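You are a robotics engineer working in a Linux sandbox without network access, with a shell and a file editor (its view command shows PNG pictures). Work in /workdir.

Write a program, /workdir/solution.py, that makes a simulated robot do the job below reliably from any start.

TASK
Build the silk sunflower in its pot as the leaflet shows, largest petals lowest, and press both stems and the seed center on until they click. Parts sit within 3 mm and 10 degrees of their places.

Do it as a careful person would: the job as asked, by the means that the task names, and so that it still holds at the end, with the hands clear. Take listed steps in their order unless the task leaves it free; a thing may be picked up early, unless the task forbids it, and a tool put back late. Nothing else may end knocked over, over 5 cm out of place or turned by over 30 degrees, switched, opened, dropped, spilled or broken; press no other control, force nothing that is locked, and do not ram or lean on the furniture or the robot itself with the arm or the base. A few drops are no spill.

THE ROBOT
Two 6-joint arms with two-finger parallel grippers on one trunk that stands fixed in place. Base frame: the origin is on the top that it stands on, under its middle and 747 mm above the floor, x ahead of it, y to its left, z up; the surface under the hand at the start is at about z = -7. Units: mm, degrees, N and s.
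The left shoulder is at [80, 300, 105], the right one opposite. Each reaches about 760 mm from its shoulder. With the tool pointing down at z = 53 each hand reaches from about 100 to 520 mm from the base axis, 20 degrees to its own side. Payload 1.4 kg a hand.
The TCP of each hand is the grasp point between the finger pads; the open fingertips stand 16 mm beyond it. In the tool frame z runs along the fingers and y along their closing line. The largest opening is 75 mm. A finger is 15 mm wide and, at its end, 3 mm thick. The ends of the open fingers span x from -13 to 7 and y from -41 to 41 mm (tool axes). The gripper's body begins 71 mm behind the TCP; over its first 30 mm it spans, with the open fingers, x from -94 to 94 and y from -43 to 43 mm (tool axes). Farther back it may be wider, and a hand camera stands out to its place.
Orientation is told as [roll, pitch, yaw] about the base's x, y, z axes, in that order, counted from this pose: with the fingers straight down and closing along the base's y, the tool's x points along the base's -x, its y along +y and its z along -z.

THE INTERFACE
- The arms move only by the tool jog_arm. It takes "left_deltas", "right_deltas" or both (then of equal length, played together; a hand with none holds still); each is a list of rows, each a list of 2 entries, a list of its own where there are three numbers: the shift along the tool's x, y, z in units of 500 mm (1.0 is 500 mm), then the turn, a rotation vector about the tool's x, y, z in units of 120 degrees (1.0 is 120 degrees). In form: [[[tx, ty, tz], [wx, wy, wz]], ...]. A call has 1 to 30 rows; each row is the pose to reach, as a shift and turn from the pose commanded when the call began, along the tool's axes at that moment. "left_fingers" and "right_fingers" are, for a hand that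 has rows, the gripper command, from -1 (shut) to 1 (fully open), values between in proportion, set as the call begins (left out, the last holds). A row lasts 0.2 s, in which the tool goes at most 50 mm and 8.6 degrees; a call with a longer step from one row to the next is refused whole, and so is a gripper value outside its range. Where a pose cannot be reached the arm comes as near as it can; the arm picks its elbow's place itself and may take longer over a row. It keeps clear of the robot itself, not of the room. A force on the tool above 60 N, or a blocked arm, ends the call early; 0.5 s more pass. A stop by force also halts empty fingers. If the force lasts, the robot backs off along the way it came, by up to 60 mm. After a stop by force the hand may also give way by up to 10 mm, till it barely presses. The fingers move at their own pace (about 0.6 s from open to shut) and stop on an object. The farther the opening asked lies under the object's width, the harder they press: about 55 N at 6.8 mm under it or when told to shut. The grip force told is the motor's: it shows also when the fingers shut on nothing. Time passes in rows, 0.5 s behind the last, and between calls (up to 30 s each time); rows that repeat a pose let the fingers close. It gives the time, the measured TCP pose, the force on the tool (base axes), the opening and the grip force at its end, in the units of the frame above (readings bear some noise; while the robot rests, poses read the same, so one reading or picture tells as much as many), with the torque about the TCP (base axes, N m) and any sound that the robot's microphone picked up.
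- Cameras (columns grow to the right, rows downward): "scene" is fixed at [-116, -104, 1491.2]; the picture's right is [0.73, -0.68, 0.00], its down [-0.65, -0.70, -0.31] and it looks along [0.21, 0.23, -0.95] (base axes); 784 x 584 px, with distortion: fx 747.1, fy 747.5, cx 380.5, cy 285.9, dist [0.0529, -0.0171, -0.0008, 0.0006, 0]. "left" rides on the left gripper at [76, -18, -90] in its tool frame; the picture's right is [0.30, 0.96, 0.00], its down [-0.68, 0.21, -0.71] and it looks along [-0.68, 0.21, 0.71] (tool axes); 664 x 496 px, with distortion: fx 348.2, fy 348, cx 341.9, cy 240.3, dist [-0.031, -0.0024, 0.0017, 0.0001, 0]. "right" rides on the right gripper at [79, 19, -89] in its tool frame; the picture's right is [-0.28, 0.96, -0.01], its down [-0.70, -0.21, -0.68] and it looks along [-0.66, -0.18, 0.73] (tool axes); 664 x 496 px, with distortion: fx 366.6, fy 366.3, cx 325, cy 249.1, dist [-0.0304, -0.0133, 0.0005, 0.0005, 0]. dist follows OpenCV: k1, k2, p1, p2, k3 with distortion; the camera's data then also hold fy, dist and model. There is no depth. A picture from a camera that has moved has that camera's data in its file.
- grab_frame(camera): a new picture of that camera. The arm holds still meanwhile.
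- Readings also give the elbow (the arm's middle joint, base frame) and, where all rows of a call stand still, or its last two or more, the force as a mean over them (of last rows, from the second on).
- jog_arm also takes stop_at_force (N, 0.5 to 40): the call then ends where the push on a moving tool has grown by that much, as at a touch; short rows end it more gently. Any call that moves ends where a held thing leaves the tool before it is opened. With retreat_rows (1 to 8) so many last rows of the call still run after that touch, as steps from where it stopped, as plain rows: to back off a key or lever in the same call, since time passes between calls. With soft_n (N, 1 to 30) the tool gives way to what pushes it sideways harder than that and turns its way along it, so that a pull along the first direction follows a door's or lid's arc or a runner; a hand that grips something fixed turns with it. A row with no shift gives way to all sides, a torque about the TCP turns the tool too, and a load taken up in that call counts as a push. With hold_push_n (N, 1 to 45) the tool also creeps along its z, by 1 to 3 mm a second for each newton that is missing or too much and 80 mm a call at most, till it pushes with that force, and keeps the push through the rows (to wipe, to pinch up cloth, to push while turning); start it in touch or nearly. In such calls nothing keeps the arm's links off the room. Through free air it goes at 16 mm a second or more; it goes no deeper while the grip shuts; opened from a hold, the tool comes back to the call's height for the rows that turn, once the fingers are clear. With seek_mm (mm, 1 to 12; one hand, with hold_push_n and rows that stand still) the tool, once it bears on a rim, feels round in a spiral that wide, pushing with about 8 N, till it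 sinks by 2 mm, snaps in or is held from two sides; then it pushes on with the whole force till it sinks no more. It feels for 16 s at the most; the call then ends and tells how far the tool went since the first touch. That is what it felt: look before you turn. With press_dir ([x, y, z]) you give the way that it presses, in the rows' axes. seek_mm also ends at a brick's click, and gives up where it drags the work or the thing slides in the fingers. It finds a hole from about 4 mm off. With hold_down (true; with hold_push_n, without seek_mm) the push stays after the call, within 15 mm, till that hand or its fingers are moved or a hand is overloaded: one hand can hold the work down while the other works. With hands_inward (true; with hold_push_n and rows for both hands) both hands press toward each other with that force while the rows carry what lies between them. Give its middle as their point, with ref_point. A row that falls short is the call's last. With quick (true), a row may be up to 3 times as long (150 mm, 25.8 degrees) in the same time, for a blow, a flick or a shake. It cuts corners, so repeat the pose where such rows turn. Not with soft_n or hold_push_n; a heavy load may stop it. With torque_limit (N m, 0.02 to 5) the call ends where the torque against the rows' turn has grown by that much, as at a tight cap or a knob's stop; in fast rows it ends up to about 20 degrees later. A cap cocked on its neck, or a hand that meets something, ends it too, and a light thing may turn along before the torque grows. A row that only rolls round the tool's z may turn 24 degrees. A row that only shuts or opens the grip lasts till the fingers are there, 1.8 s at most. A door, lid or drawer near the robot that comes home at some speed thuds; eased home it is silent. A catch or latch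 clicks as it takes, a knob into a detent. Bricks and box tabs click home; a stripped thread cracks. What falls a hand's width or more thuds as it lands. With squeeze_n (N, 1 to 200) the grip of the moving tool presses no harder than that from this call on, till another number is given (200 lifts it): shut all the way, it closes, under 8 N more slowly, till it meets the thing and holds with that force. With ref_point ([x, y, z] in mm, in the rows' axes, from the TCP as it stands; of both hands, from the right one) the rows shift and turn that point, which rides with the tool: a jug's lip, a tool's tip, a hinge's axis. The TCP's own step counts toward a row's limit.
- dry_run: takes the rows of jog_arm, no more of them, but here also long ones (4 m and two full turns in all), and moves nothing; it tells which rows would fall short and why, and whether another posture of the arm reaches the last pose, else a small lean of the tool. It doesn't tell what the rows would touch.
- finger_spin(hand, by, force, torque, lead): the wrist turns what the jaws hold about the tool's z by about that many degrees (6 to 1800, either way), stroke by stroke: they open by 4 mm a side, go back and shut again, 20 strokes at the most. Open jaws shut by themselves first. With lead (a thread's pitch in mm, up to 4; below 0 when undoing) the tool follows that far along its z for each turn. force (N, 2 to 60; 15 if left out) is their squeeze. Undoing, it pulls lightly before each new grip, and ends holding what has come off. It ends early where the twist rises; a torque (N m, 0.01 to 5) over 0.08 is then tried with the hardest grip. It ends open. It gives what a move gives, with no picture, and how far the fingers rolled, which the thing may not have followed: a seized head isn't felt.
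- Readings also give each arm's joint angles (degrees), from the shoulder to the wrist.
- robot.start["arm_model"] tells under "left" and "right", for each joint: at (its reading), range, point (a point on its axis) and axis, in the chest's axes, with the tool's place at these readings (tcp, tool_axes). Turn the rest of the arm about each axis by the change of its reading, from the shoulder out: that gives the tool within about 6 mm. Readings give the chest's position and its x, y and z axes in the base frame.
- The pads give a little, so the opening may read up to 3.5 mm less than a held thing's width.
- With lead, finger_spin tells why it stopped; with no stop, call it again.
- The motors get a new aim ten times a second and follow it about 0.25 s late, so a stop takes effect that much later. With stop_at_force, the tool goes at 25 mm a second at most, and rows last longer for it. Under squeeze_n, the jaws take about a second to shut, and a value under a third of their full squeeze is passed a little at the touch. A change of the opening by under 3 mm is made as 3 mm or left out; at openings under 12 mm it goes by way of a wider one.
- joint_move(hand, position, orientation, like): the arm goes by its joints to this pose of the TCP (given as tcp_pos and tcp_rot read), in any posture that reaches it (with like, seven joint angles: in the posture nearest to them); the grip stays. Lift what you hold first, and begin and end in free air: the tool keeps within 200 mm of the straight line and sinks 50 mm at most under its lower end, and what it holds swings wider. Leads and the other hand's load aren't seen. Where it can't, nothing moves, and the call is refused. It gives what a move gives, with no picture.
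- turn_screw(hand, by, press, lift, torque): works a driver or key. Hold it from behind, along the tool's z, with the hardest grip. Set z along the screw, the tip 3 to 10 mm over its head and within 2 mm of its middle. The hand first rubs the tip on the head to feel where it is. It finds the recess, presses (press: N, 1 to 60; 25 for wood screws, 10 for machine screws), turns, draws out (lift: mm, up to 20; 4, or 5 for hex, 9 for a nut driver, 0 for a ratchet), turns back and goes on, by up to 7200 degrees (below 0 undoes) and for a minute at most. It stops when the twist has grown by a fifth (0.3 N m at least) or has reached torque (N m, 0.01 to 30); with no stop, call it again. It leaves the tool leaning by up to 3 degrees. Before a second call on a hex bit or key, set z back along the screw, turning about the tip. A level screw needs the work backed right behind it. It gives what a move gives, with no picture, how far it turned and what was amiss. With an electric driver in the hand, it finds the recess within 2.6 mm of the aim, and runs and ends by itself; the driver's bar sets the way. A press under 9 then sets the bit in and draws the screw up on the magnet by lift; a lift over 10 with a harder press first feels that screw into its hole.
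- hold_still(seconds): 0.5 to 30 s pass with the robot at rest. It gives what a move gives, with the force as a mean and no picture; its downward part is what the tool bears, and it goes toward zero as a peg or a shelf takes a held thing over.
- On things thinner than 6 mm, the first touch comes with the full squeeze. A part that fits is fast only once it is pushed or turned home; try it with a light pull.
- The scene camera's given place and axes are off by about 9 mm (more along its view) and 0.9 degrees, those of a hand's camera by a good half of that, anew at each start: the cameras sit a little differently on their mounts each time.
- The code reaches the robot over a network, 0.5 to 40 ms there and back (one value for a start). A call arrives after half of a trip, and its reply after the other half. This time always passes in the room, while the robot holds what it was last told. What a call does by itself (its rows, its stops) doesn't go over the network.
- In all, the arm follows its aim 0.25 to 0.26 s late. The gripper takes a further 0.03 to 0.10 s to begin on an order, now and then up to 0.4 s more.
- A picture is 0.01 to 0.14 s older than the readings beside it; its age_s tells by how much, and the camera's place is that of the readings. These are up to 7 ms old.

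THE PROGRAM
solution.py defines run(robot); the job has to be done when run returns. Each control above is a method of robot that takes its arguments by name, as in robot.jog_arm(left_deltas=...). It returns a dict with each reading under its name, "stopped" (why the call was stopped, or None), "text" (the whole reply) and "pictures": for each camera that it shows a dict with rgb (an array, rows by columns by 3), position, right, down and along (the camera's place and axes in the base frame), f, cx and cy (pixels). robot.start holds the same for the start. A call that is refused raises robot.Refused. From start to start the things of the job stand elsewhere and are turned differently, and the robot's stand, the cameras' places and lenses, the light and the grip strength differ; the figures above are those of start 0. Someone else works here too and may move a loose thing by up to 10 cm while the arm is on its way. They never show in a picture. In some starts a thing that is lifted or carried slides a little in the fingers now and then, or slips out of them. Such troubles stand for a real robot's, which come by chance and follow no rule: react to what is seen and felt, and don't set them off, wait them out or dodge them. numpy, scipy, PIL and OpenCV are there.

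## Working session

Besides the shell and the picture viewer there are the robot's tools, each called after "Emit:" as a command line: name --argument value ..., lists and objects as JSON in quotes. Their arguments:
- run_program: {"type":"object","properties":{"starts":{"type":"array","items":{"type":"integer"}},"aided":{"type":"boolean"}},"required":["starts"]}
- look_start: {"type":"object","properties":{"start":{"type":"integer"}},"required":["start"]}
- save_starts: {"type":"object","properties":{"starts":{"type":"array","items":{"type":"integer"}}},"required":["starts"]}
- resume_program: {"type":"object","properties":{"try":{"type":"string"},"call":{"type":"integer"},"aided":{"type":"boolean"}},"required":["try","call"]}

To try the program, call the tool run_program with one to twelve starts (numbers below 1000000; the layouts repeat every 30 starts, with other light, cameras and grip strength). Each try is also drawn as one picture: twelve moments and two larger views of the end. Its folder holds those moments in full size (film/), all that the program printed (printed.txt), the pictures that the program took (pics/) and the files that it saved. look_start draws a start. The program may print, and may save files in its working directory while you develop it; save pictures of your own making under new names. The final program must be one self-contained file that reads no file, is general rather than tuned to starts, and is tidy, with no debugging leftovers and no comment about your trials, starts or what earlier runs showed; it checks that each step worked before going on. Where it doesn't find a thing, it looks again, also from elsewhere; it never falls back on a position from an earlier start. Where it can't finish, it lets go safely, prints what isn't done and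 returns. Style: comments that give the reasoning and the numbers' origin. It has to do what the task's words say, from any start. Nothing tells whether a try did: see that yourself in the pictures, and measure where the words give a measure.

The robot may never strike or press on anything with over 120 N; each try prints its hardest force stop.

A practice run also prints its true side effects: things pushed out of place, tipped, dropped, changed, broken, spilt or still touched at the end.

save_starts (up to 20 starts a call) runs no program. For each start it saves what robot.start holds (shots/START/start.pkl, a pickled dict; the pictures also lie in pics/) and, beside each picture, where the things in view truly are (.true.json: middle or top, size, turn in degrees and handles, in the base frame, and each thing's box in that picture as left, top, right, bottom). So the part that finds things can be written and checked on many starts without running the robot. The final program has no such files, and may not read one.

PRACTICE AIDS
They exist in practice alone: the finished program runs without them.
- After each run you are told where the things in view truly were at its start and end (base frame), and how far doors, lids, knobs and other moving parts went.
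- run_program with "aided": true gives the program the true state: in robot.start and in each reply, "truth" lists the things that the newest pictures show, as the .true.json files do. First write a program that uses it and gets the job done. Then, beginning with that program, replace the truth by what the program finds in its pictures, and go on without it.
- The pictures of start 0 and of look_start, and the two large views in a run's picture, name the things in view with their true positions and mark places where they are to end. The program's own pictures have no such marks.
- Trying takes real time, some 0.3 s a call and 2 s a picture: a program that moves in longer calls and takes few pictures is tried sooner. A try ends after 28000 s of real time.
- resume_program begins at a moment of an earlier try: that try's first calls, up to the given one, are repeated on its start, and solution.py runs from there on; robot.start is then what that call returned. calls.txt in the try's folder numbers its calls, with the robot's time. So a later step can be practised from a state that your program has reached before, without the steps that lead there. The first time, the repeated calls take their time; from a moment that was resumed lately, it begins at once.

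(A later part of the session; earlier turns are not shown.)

Emit:
run_program --starts '[93,94,95,96,97,98,99,100,101,102]' --aided false

```text
start 93: the program ran to its end; ended at 868 s after 644 calls; force stops 0; side effects: none; picture: runs/041_start93/film.png
truly, at the start (base frame, mm): weighted cream planter middle [201.0, -193.0, 26.0], turned -14.0 degrees; red bow collar middle [415.0, -194.0, 1.0], turned 114.0 degrees; silk leaf middle [401.0, -2.0, 1.0], turned -120.0 degrees; silk leaf middle [171.0, -494.0, 1.0], turned 30.0 degrees; green calyx middle [266.0, -63.0, -3.0], turned -80.0 degrees; large petal ring middle [288.0, 146.0, -2.0], turned -63.0 degrees; middle petal ring middle [473.0, 438.0, -1.0], turned 175.0 degrees; small petal ring middle [158.0, 452.0, -2.0], turned -148.0 degrees; long lower stem middle [382.0, -102.0, 46.0], turned 100.0 degrees; thick upper stem middle [447.0, -104.0, 43.0], turned 40.0 degrees; brown seed center middle [308.0, -209.0, 3.0], turned 56.0 degrees; stem block middle [415.0, -103.0, 10.0], turned -92.0 degrees; leaflet middle [616.0, -186.0, 129.0], turned -85.0 degrees
truly, at the end (base frame, mm): weighted cream planter middle [201.0, -193.0, 26.0], turned -14.0 degrees; red bow collar middle [200.0, -177.0, 72.0], turned 180.0 degrees; silk leaf middle [162.0, -200.0, 87.0], turned -169.0 degrees; silk leaf middle [240.0, -193.0, 99.0], turned 1.0 degrees; green calyx middle [266.0, -63.0, -3.0], turned -80.0 degrees; large petal ring middle [288.0, 146.0, -2.0], turned -63.0 degrees; middle petal ring middle [473.0, 438.0, -1.0], turned 175.0 degrees; small petal ring middle [158.0, 452.0, -2.0], turned -148.0 degrees; long lower stem middle [201.0, -193.0, 78.0], turned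 84.0 degrees; thick upper stem middle [252.0, -343.0, 1.0], turned 45.0 degrees; brown seed center middle [288.0, 19.0, 3.0], turned 92.0 degrees
The lower stem is on.
Setting the seed center down elsewhere, for a better grip.
The bow has slid in the fingers.
The bow is on.
The leaf is on.
The leaf is on.
The upper stem has slid in the fingers.
Trouble: the upper stem is not on the flower.
Giving up: the upper stem has fallen over.
Not done: the upper stem is not on; the calyx is not on; the large petal ring is not on; the middle petal ring is not on; the small petal ring is not on; the seed center is not on.

start 94: the program ran to its end; ended at 1308 s after 935 calls; force stops 0; side effects: none; picture: runs/041_start94/film.png
truly, at the start (base frame, mm): weighted cream planter middle [179.0, -5.0, 33.0], turned 67.0 degrees; red bow collar middle [306.0, -353.0, 7.0], turned -126.0 degrees; silk leaf middle [426.0, -231.0, 7.0], turned -51.0 degrees; green calyx middle [571.0, 232.0, 3.0], turned 56.0 degrees; large petal ring middle [249.0, 163.0, 4.0], turned -58.0 degrees; middle petal ring middle [452.0, 570.0, 5.0], turned -114.0 degrees; small petal ring middle [514.0, 353.0, 4.0], turned -95.0 degrees; long lower stem middle [388.0, -105.0, 54.0], turned -93.0 degrees; brown seed center middle [471.0, -322.0, 9.0], turned 29.0 degrees; stem block middle [414.0, -83.0, 17.0], turned -49.0 degrees; leaflet middle [630.0, -145.0, 133.0], turned -82.0 degrees
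truly, at the end (base frame, mm): weighted cream planter middle [181.0, -11.0, 33.0], turned 67.0 degrees; red bow collar middle [171.0, -25.0, 82.0], turned -40.0 degrees; silk leaf middle [149.0, 15.0, 111.0], turned 141.0 degrees; silk leaf middle [217.0, -33.0, 97.0], turned -32.0 degrees; large petal ring middle [181.0, -11.0, 159.0], turned -94.0 degrees; middle petal ring middle [181.0, -11.0, 173.0], turned 144.0 degrees; small petal ring middle [182.0, -12.0, 193.0], turned -176.0 degrees; thick upper stem middle [181.0, -11.0, 168.0], turned 17.0 degrees; brown seed center middle [181.0, -11.0, 211.0], turned 99.0 degrees
The lower stem is on.
The bow is on.
The leaf is on.
The leaf is on.
The upper stem is on.
The calyx is on.
The large petal ring is on.
The middle petal ring is on.
The small petal ring is on.
The seed center is on.
The sunflower is built; all three clicks were heard.

start 95: the program ran to its end; ended at 1066 s after 860 calls; force stops 0; side effects: none; picture: runs/041_start95/film.png
truly, at the start (base frame, mm): weighted cream planter middle [288.0, 319.0, 33.0], turned 45.0 degrees; red bow collar middle [404.0, -155.0, 7.0], turned 24.0 degrees; silk leaf middle [195.0, -50.0, 7.0], turned -129.0 degrees; silk leaf middle [393.0, 82.0, 7.0], turned -100.0 degrees; green calyx middle [188.0, 632.0, 4.0], turned 146.0 degrees; large petal ring middle [331.0, 496.0, 5.0], turned -84.0 degrees; middle petal ring middle [22.0, 511.0, 6.0], turned 144.0 degrees; small petal ring middle [627.0, 597.0, 5.0], turned -30.0 degrees; long lower stem middle [219.0, 153.0, 53.0], turned -71.0 degrees; thick upper stem middle [284.0, 169.0, 50.0], turned -117.0 degrees; brown seed center middle [320.0, -62.0, 10.0], turned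 -67.0 degrees; stem block middle [252.0, 161.0, 17.0], turned -77.0 degrees; leaflet middle [562.0, 110.0, 126.0], turned -92.0 degrees
truly, at the end (base frame, mm): weighted cream planter middle [304.0, 319.0, 33.0], turned 45.0 degrees; red bow collar middle [301.0, 304.0, 79.0], turned -16.0 degrees; silk leaf middle [344.0, 317.0, 94.0], turned -2.0 degrees; silk leaf middle [266.0, 328.0, 107.0], turned 166.0 degrees; large petal ring middle [305.0, 319.0, 153.0], turned -121.0 degrees; middle petal ring middle [305.0, 320.0, 167.0], turned 7.0 degrees; small petal ring middle [305.0, 319.0, 186.0], turned -57.0 degrees; brown seed center middle [304.0, 319.0, 203.0], turned -13.0 degrees
The lower stem is on.
The bow is turned by 25 degrees.
The bow is on.
The leaf is on.
The leaf is on.
The upper stem is on.
The calyx is on.
The large petal ring is on.
The middle petal ring is on.
The small petal ring is on.
The seed center is on.
The sunflower is built; all three clicks were heard.

start 96: the program ran to its end; ended at 1357 s after 942 calls; force stops 0; side effects: none; picture: runs/041_start96/film.png
truly, at the start (base frame, mm): weighted cream planter middle [168.0, 143.0, 27.0], turned 92.0 degrees; red bow collar middle [289.0, -201.0, 0.0], turned -174.0 degrees; silk leaf middle [107.0, -138.0, 0.0], turned 144.0 degrees; silk leaf middle [240.0, -71.0, 0.0], turned 69.0 degrees; green calyx middle [460.0, 501.0, -4.0], turned 136.0 degrees; large petal ring middle [200.0, 326.0, -3.0], turned -82.0 degrees; middle petal ring middle [121.0, 596.0, -2.0], turned -93.0 degrees; small petal ring middle [-29.0, 161.0, -3.0], turned -105.0 degrees; long lower stem middle [184.0, 33.0, 47.0], turned -57.0 degrees; thick upper stem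 middle [251.0, 54.0, 45.0], turned -76.0 degrees; brown seed center middle [234.0, -295.0, 2.0], turned 156.0 degrees; leaflet middle [498.0, -18.0, 118.0], turned -98.0 degrees; stem block middle [218.0, 44.0, 10.0], turned -73.0 degrees
truly, at the end (base frame, mm): weighted cream planter middle [175.0, 144.0, 27.0], turned 92.0 degrees; red bow collar middle [158.0, 142.0, 76.0], turned -82.0 degrees; silk leaf middle [169.0, 186.0, 105.0], turned 97.0 degrees; silk leaf middle [186.0, 104.0, 91.0], turned -74.0 degrees; large petal ring middle [175.0, 143.0, 153.0], turned -64.0 degrees; middle petal ring middle [175.0, 145.0, 168.0], turned 133.0 degrees; small petal ring middle [175.0, 144.0, 189.0], turned -120.0 degrees; thick upper stem middle [175.0, 144.0, 164.0], turned -70.0 degrees; brown seed center middle [175.0, 144.0, 207.0], turned -79.0 degrees
The lower stem has slid in the fingers.
The lower stem is on.
The bow has slid in the fingers.
The bow is on.
The leaf is on.
The leaf is on.
The upper stem is on.
The calyx is on.
The large petal ring is on.
The middle petal ring is on.
Trouble: the left arm has no grip on the small petal ring.
The small petal ring is on.
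The seed center is on.
The sunflower is built; all three clicks were heard.

start 97: the program ran to its end; ended at 1098 s after 844 calls; force stops 0; side effects: none; picture: runs/041_start97/film.png
truly, at the start (base frame, mm): weighted cream planter middle [295.0, 157.0, 25.0], turned 7.0 degrees; red bow collar middle [311.0, -42.0, 0.0], turned -26.0 degrees; silk leaf middle [387.0, -287.0, 0.0], turned -113.0 degrees; silk leaf middle [206.0, -142.0, 0.0], turned 119.0 degrees; green calyx middle [525.0, 299.0, -3.0], turned -134.0 degrees; large petal ring middle [352.0, 378.0, -2.0], turned -104.0 degrees; middle petal ring middle [98.0, 501.0, -1.0], turned -117.0 degrees; small petal ring middle [656.0, 259.0, -2.0], turned 141.0 degrees; long lower stem middle [290.0, 45.0, 45.0], turned -19.0 degrees; thick upper stem middle [349.0, 72.0, 42.0], turned 158.0 degrees; brown seed center middle [124.0, 113.0, 3.0], turned -154.0 degrees; stem block middle [320.0, 59.0, 10.0], turned -66.0 degrees; leaflet middle [619.0, -39.0, 119.0], turned -99.0 degrees
truly, at the end (base frame, mm): weighted cream planter middle [317.0, 161.0, 25.0], turned 7.0 degrees; red bow collar middle [312.0, 146.0, 71.0], turned -21.0 degrees; silk leaf middle [355.0, 151.0, 86.0], turned -14.0 degrees; silk leaf middle [280.0, 174.0, 98.0], turned 160.0 degrees; large petal ring middle [317.0, 160.0, 143.0], turned -153.0 degrees; middle petal ring middle [317.0, 159.0, 157.0], turned 113.0 degrees; small petal ring middle [316.0, 161.0, 176.0], turned 121.0 degrees; brown seed center middle [317.0, 161.0, 193.0], turned -144.0 degrees; stem block middle [320.0, 61.0, 10.0], turned -65.0 degrees
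The lower stem is on.
The bow is on.
The leaf is on.
The leaf is on.
The upper stem is on.
The calyx is on.
The large petal ring is on.
The middle petal ring is on.
The small petal ring is on.
The seed center is on.
The sunflower is built; all three clicks were heard.

start 98: the program ran to its end; ended at 1191 s after 918 calls; force stops 0; side effects: none; picture: runs/041_start98/film.png
truly, at the start (base frame, mm): weighted cream planter middle [150.0, -92.0, 33.0], turned -107.0 degrees; red bow collar middle [317.0, -547.0, 6.0], turned 81.0 degrees; silk leaf middle [174.0, -259.0, 6.0], turned -89.0 degrees; silk leaf middle [319.0, -248.0, 6.0], turned -103.0 degrees; green calyx middle [526.0, -29.0, 2.0], turned 75.0 degrees; large petal ring middle [185.0, 103.0, 3.0], turned -92.0 degrees; middle petal ring middle [173.0, 437.0, 4.0], turned 69.0 degrees; small petal ring middle [197.0, 280.0, 3.0], turned 69.0 degrees; long lower stem middle [300.0, -112.0, 53.0], turned 72.0 degrees; thick upper stem middle [365.0, -86.0, 51.0], turned -74.0 degrees; brown seed center middle [294.0, -435.0, 8.0], turned -55.0 degrees; leaflet middle [545.0, -329.0, 139.0], turned -83.0 degrees; stem block middle [332.0, -99.0, 16.0], turned -68.0 degrees
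truly, at the end (base frame, mm): weighted cream planter middle [152.0, -91.0, 33.0], turned -107.0 degrees; silk leaf middle [183.0, -120.0, 111.0], turned -42.0 degrees; silk leaf middle [117.0, -69.0, 97.0], turned 147.0 degrees; large petal ring middle [150.0, -91.0, 159.0], turned -138.0 degrees; middle petal ring middle [152.0, -90.0, 173.0], turned -102.0 degrees; small petal ring middle [151.0, -91.0, 194.0], turned 65.0 degrees; thick upper stem middle [152.0, -91.0, 170.0], turned -95.0 degrees; brown seed center middle [152.0, -91.0, 212.0], turned 42.0 degrees
The lower stem is on.
The bow is turned by 43 degrees.
The bow is on.
The leaf is on.
The leaf is on.
The upper stem is on.
The calyx is on.
The large petal ring is on.
The middle petal ring is on.
The small petal ring has slid in the fingers.
The small petal ring is on.
The seed center is on.
The sunflower is built; all three clicks were heard.

start 99: the program ran to its end; ended at 1343 s after 1116 calls; force stops 0; side effects: none; picture: runs/041_start99/film.png
truly, at the start (base frame, mm): weighted cream planter middle [299.0, 207.0, 32.0], turned -121.0 degrees; red bow collar middle [395.0, -63.0, 6.0], turned -160.0 degrees; silk leaf middle [125.0, -22.0, 6.0], turned -169.0 degrees; silk leaf middle [308.0, -298.0, 6.0], turned 163.0 degrees; green calyx middle [528.0, 368.0, 2.0], turned -80.0 degrees; large petal ring middle [318.0, 416.0, 4.0], turned -106.0 degrees; middle petal ring middle [134.0, 502.0, 5.0], turned 49.0 degrees; small petal ring middle [608.0, 485.0, 3.0], turned -107.0 degrees; long lower stem middle [350.0, 47.0, 51.0], turned 179.0 degrees; thick upper stem middle [416.0, 41.0, 49.0], turned 95.0 degrees; brown seed center middle [155.0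, 122.0, 8.0], turned 137.0 degrees; stem block middle [383.0, 44.0, 15.0], turned -94.0 degrees; leaflet middle [589.0, -70.0, 125.0], turned -107.0 degrees
truly, at the end (base frame, mm): weighted cream planter middle [315.0, 204.0, 32.0], turned -121.0 degrees; silk leaf middle [353.0, 215.0, 106.0], turned 17.0 degrees; silk leaf middle [282.0, 183.0, 93.0], turned -148.0 degrees; large petal ring middle [315.0, 203.0, 153.0], turned -139.0 degrees; middle petal ring middle [315.0, 203.0, 166.0], turned -66.0 degrees; small petal ring middle [315.0, 204.0, 186.0], turned -142.0 degrees; brown seed center middle [315.0, 204.0, 203.0], turned 154.0 degrees; stem block middle [384.0, 45.0, 15.0], turned -94.0 degrees
The lower stem is on.
The bow is on.
The leaf is turned by 6 degrees.
The leaf is on.
Trouble: the lower stem is not where it was.
The leaf is on.
Trouble: the upper stem is not where it was.
The upper stem is on.
The calyx is on.
The large petal ring is on.
The middle petal ring is on.
The small petal ring is on.
The seed center is on.
The sunflower is built; all three clicks were heard.

start 100: the program ran to its end; ended at 1178 s after 893 calls; force stops 0; side effects: none; picture: runs/041_start100/film.png
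truly, at the start (base frame, mm): weighted cream planter middle [316.0, 76.0, 27.0], turned 107.0 degrees; red bow collar middle [410.0, -302.0, 2.0], turned -4.0 degrees; silk leaf middle [269.0, -185.0, 2.0], turned -88.0 degrees; silk leaf middle [386.0, -163.0, 2.0], turned -93.0 degrees; green calyx middle [208.0, -63.0, -2.0], turned 79.0 degrees; large petal ring middle [241.0, 285.0, 0.0], turned -89.0 degrees; middle petal ring middle [473.0, 305.0, 0.0], turned 28.0 degrees; small petal ring middle [436.0, 166.0, -1.0], turned -11.0 degrees; long lower stem middle [325.0, -20.0, 46.0], turned 94.0 degrees; thick upper stem middle [390.0, -15.0, 44.0], turned 18.0 degrees; brown seed center middle [232.0, -349.0, 4.0], turned 71.0 degrees; leaflet middle [609.0, -130.0, 136.0], turned -89.0 degrees; stem block middle [358.0, -18.0, 11.0], turned -86.0 degrees
truly, at the end (base frame, mm): weighted cream planter middle [316.0, 76.0, 27.0], turned 107.0 degrees; silk leaf middle [354.0, 73.0, 87.0], turned -4.0 degrees; silk leaf middle [279.0, 88.0, 100.0], turned 161.0 degrees; large petal ring middle [316.0, 76.0, 145.0], turned -158.0 degrees; middle petal ring middle [316.0, 76.0, 159.0], turned -8.0 degrees; small petal ring middle [316.0, 76.0, 177.0], turned -27.0 degrees; thick upper stem middle [316.0, 76.0, 154.0], turned 8.0 degrees; brown seed center middle [316.0, 76.0, 194.0], turned -178.0 degrees
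The lower stem is on.
The bow has slid in the fingers.
The bow is on.
The leaf is on.
The leaf is on.
The upper stem is on.
The calyx is on.
The large petal ring is on.
The middle petal ring is on.
The small petal ring is on.
The seed center is on.
The sunflower is built; all three clicks were heard.

start 101: the program ran to its end; ended at 1239 s after 941 calls; force stops 0; side effects: none; picture: runs/041_start101/film.png
truly, at the start (base frame, mm): weighted cream planter middle [298.0, -79.0, 24.0], turned -81.0 degrees; red bow collar middle [231.0, -526.0, -1.0], turned -173.0 degrees; silk leaf middle [220.0, -367.0, -1.0], turned -132.0 degrees; silk leaf middle [156.0, -105.0, -1.0], turned -91.0 degrees; green calyx middle [535.0, 148.0, -5.0], turned 86.0 degrees; large petal ring middle [334.0, 74.0, -3.0], turned -112.0 degrees; middle petal ring middle [373.0, 256.0, -3.0], turned 144.0 degrees; small petal ring middle [132.0, 92.0, -4.0], turned -104.0 degrees; long lower stem middle [325.0, -255.0, 43.0], turned -131.0 degrees; thick upper stem middle [380.0, -220.0, 41.0], turned -9.0 degrees; brown seed center middle [379.0, -475.0, 1.0], turned 108.0 degrees; stem block middle [352.0, -237.0, 8.0], turned -57.0 degrees; leaflet middle [555.0, -238.0, 120.0], turned -95.0 degrees
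truly, at the end (base frame, mm): weighted cream planter middle [302.0, -81.0, 24.0], turned -81.0 degrees; silk leaf middle [265.0, -68.0, 97.0], turned 161.0 degrees; silk leaf middle [340.0, -88.0, 84.0], turned -10.0 degrees; large petal ring middle [302.0, -82.0, 141.0], turned -121.0 degrees; middle petal ring middle [302.0, -83.0, 155.0], turned 94.0 degrees; small petal ring middle [301.0, -81.0, 175.0], turned -140.0 degrees; thick upper stem middle [302.0, -81.0, 151.0], turned 21.0 degrees; brown seed center middle [302.0, -81.0, 191.0], turned 180.0 degrees
The lower stem is on.
Trouble: the bow is not where it was.
The bow is on.
The leaf is on.
The leaf is on.
The upper stem is on.
The calyx is on.
The large petal ring is on.
The middle petal ring is on.
The small petal ring is on.
The seed center is on.
The sunflower is built; all three clicks were heard.

start 102: the program ran to its end; ended at 1226 s after 875 calls; force stops 0; side effects: none; picture: runs/041_start102/film.png
truly, at the start (base frame, mm): weighted cream planter middle [175.0, 70.0, 28.0], turned -176.0 degrees; red bow collar middle [61.0, -138.0, 2.0], turned 72.0 degrees; silk leaf middle [219.0, -94.0, 2.0], turned 40.0 degrees; silk leaf middle [338.0, -246.0, 2.0], turned -125.0 degrees; green calyx middle [463.0, 244.0, -2.0], turned 137.0 degrees; large petal ring middle [309.0, 253.0, -1.0], turned -74.0 degrees; middle petal ring middle [109.0, 596.0, 0.0], turned 2.0 degrees; small petal ring middle [621.0, 370.0, -1.0], turned -18.0 degrees; long lower stem middle [306.0, 20.0, 48.0], turned 92.0 degrees; thick upper stem middle [367.0, -7.0, 45.0], turned -158.0 degrees; brown seed center middle [283.0, -340.0, 4.0], turned -123.0 degrees; leaflet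 middle [529.0, -62.0, 130.0], turned -88.0 degrees; stem block middle [336.0, 7.0, 11.0], turned -114.0 degrees
truly, at the end (base frame, mm): weighted cream planter middle [179.0, 63.0, 28.0], turned -176.0 degrees; silk leaf middle [139.0, 71.0, 90.0], turned 169.0 degrees; silk leaf middle [216.0, 48.0, 103.0], turned -22.0 degrees; large petal ring middle [179.0, 63.0, 149.0], turned -125.0 degrees; middle petal ring middle [180.0, 64.0, 163.0], turned -138.0 degrees; small petal ring middle [179.0, 63.0, 183.0], turned -86.0 degrees; thick upper stem middle [179.0, 63.0, 159.0], turned -167.0 degrees; brown seed center middle [179.0, 63.0, 200.0], turned -24.0 degrees
The lower stem is on.
Trouble: the left arm has no grip on the bow.
Setting the bow down elsewhere, for a better grip.
Trouble: the right arm fell short (out of reach).
Setting the bow down elsewhere, for a better grip.
Trouble: the right arm has no grip on the bow.
The bow is on.
The leaf is on.
The leaf is on.
The upper stem is on.
The calyx is on.
The large petal ring is on.
The middle petal ring is on.
The small petal ring is on.
The seed center is on.
The sunflower is built; all three clicks were heard.
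```

View /workdir/runs/041_start93/film.png

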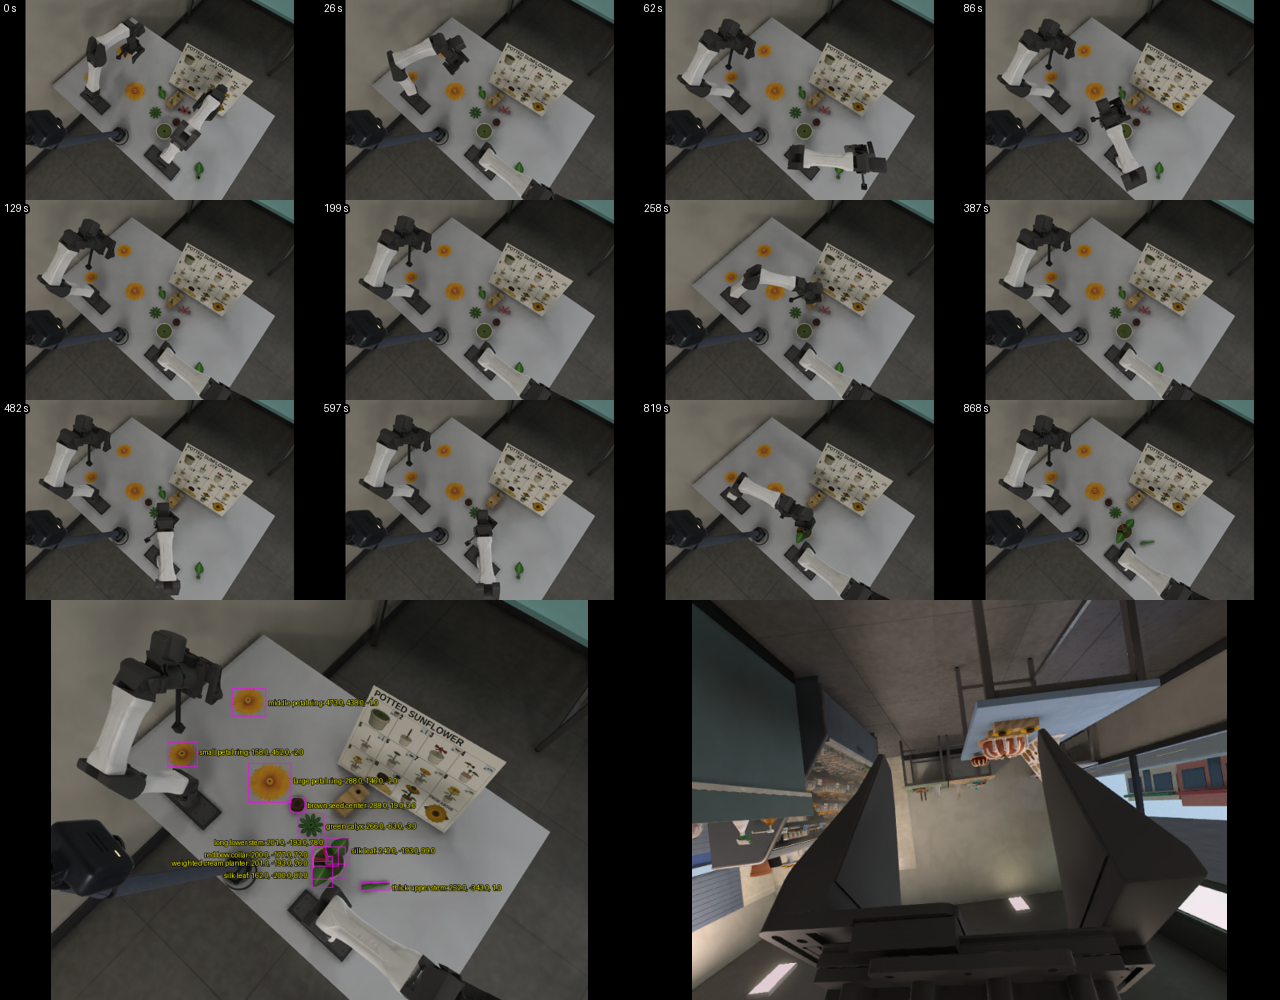

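```bash
cd /workdir && cp solution.py bak/final_041.py && ls runs/041_start93 && ls runs/041_start93/pics | tail -30 && tail -130 runs/041_start93/calls.txt | cut -c1-200
```

```text
calls.txt
film
film.png
pics
printed.txt
solution.py
533_right.json
533_right.png
536_left.json
536_left.png
539_left.json
539_left.png
541_left.json
541_left.png
543_left.json
543_left.png
545_left.json
545_left.png
581_left.json
581_left.png
583_left.json
583_left.png
585_left.json
585_left.png
619_left.json
619_left.png
642_left.json
642_left.png
682_left.json
682_left.png
684_left.json
684_left.png
686_left.json
686_left.png
689_left.json
689_left.png
515 722.3 s jog_arm
516 723.0 s jog_arm
517 723.8 s jog_arm
518 724.5 s jog_arm
519 725.2 s jog_arm
520 726.0 s jog_arm
521 726.7 s jog_arm
522 727.4 s jog_arm
523 728.4 s jog_arm
524 730.5 s jog_arm
525 731.2 s jog_arm
526 732.0 s jog_arm
527 732.7 s jog_arm
528 733.4 s jog_arm
529 734.2 s jog_arm
530 734.9 s jog_arm
531 735.6 s jog_arm
532 736.5 s jog_arm
533 737.2 s jog_arm
534 737.9 s jog_arm
535 738.7 s jog_arm
536 739.4 s jog_arm
537 741.1 s jog_arm
538 741.2 s grab_frame
539 747.9 s jog_arm
540 747.9 s grab_frame
541 750.1 s jog_arm
542 750.1 s grab_frame
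543 750.9 s jog_arm
544 751.6 s jog_arm
545 752.4 s jog_arm
546 753.1 s jog_arm
547 753.8 s jog_arm
548 754.5 s jog_arm
549 755.3 s jog_arm
550 756.0 s jog_arm
551 756.8 s jog_arm
552 757.5 s jog_arm
553 758.2 s jog_arm
554 759.0 s jog_arm
555 759.7 s jog_arm
556 760.4 s jog_arm
557 761.1 s jog_arm
558 761.9 s jog_arm
559 762.6 s jog_arm
560 763.5 s jog_arm
561 764.2 s jog_arm
562 764.9 s jog_arm
563 765.6 s jog_arm
564 766.4 s jog_arm
565 767.1 s jog_arm
566 767.9 s jog_arm
567 768.6 s jog_arm
568 769.3 s jog_arm
569 770.0 s jog_arm
570 771.8 s jog_arm
571 772.5 s jog_arm
572 773.2 s jog_arm
573 774.0 s jog_arm
574 774.7 s jog_arm
575 775.5 s jog_arm
576 775.5 s grab_frame
577 776.2 s jog_arm
578 777.0 s jog_arm
579 777.7 s jog_arm
580 778.5 s jog_arm
581 779.3 s jog_arm
582 780.0 s jog_arm
583 780.8 s jog_arm
584 781.5 s jog_arm
585 782.2 s jog_arm
586 783.0 s jog_arm
587 783.7 s jog_arm
588 784.4 s jog_arm
589 785.1 s jog_arm
590 785.9 s jog_arm
591 786.8 s jog_arm
592 787.5 s jog_arm
593 788.3 s jog_arm
594 789.0 s jog_arm
595 789.8 s jog_arm
596 790.5 s jog_arm
597 792.0 s jog_arm
598 792.0 s grab_frame
599 792.8 s jog_arm
600 793.6 s jog_arm
601 794.3 s jog_arm
602 795.0 s jog_arm
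603 795.8 s jog_arm
604 796.5 s jog_arm
605 797.2 s jog_arm
606 798.0 s jog_arm
607 798.7 s jog_arm
608 799.5 s jog_arm
609 800.3 s jog_arm
610 801.0 s jog_arm
611 801.7 s jog_arm
612 802.5 s jog_arm
613 804.0 s jog_arm
614 805.5 s jog_arm
615 807.1 s jog_arm
616 808.6 s jog_arm
617 810.1 s jog_arm
618 811.7 s jog_arm
619 813.2 s jog_arm
620 814.9 s jog_arm
621 816.5 s jog_arm
622 818.6 s jog_arm
623 820.1 s jog_arm
624 823.1 s jog_arm
625 824.6 s jog_arm
626 827.9 s jog_arm
627 829.5 s jog_arm
628 833.6 s jog_arm
629 835.1 s jog_arm
630 839.7 s jog_arm
631 841.2 s jog_arm
632 846.5 s jog_arm
633 849.5 s jog_arm
634 852.0 s jog_arm
635 854.4 s jog_arm
636 856.5 s jog_arm
637 856.5 s grab_frame
638 858.4 s jog_arm
639 858.4 s grab_frame
640 861.1 s jog_arm
641 861.1 s grab_frame
642 862.8 s jog_arm
643 862.8 s grab_frame
644 868.2 s jog_arm
```

```bash
cd /workdir && python3 - <<'E'
import cv2,numpy as np
ims=[cv2.imread('runs/041_start93/pics/%s_left.png'%n) for n in (581,583,585,619,642,682)]
ims=[cv2.resize(i[60:400,120:560],None,fx=1.2,fy=1.2,interpolation=cv2.INTER_CUBIC) for i in ims]
ims=[(np.clip((i/255.)**0.7,0,1)*255).astype(np.uint8) for i in ims]
cv2.imwrite('viz/a93.png',np.vstack([np.hstack(ims[:3]),np.hstack(ims[3:])]))
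E
```

```text
(no output)
```

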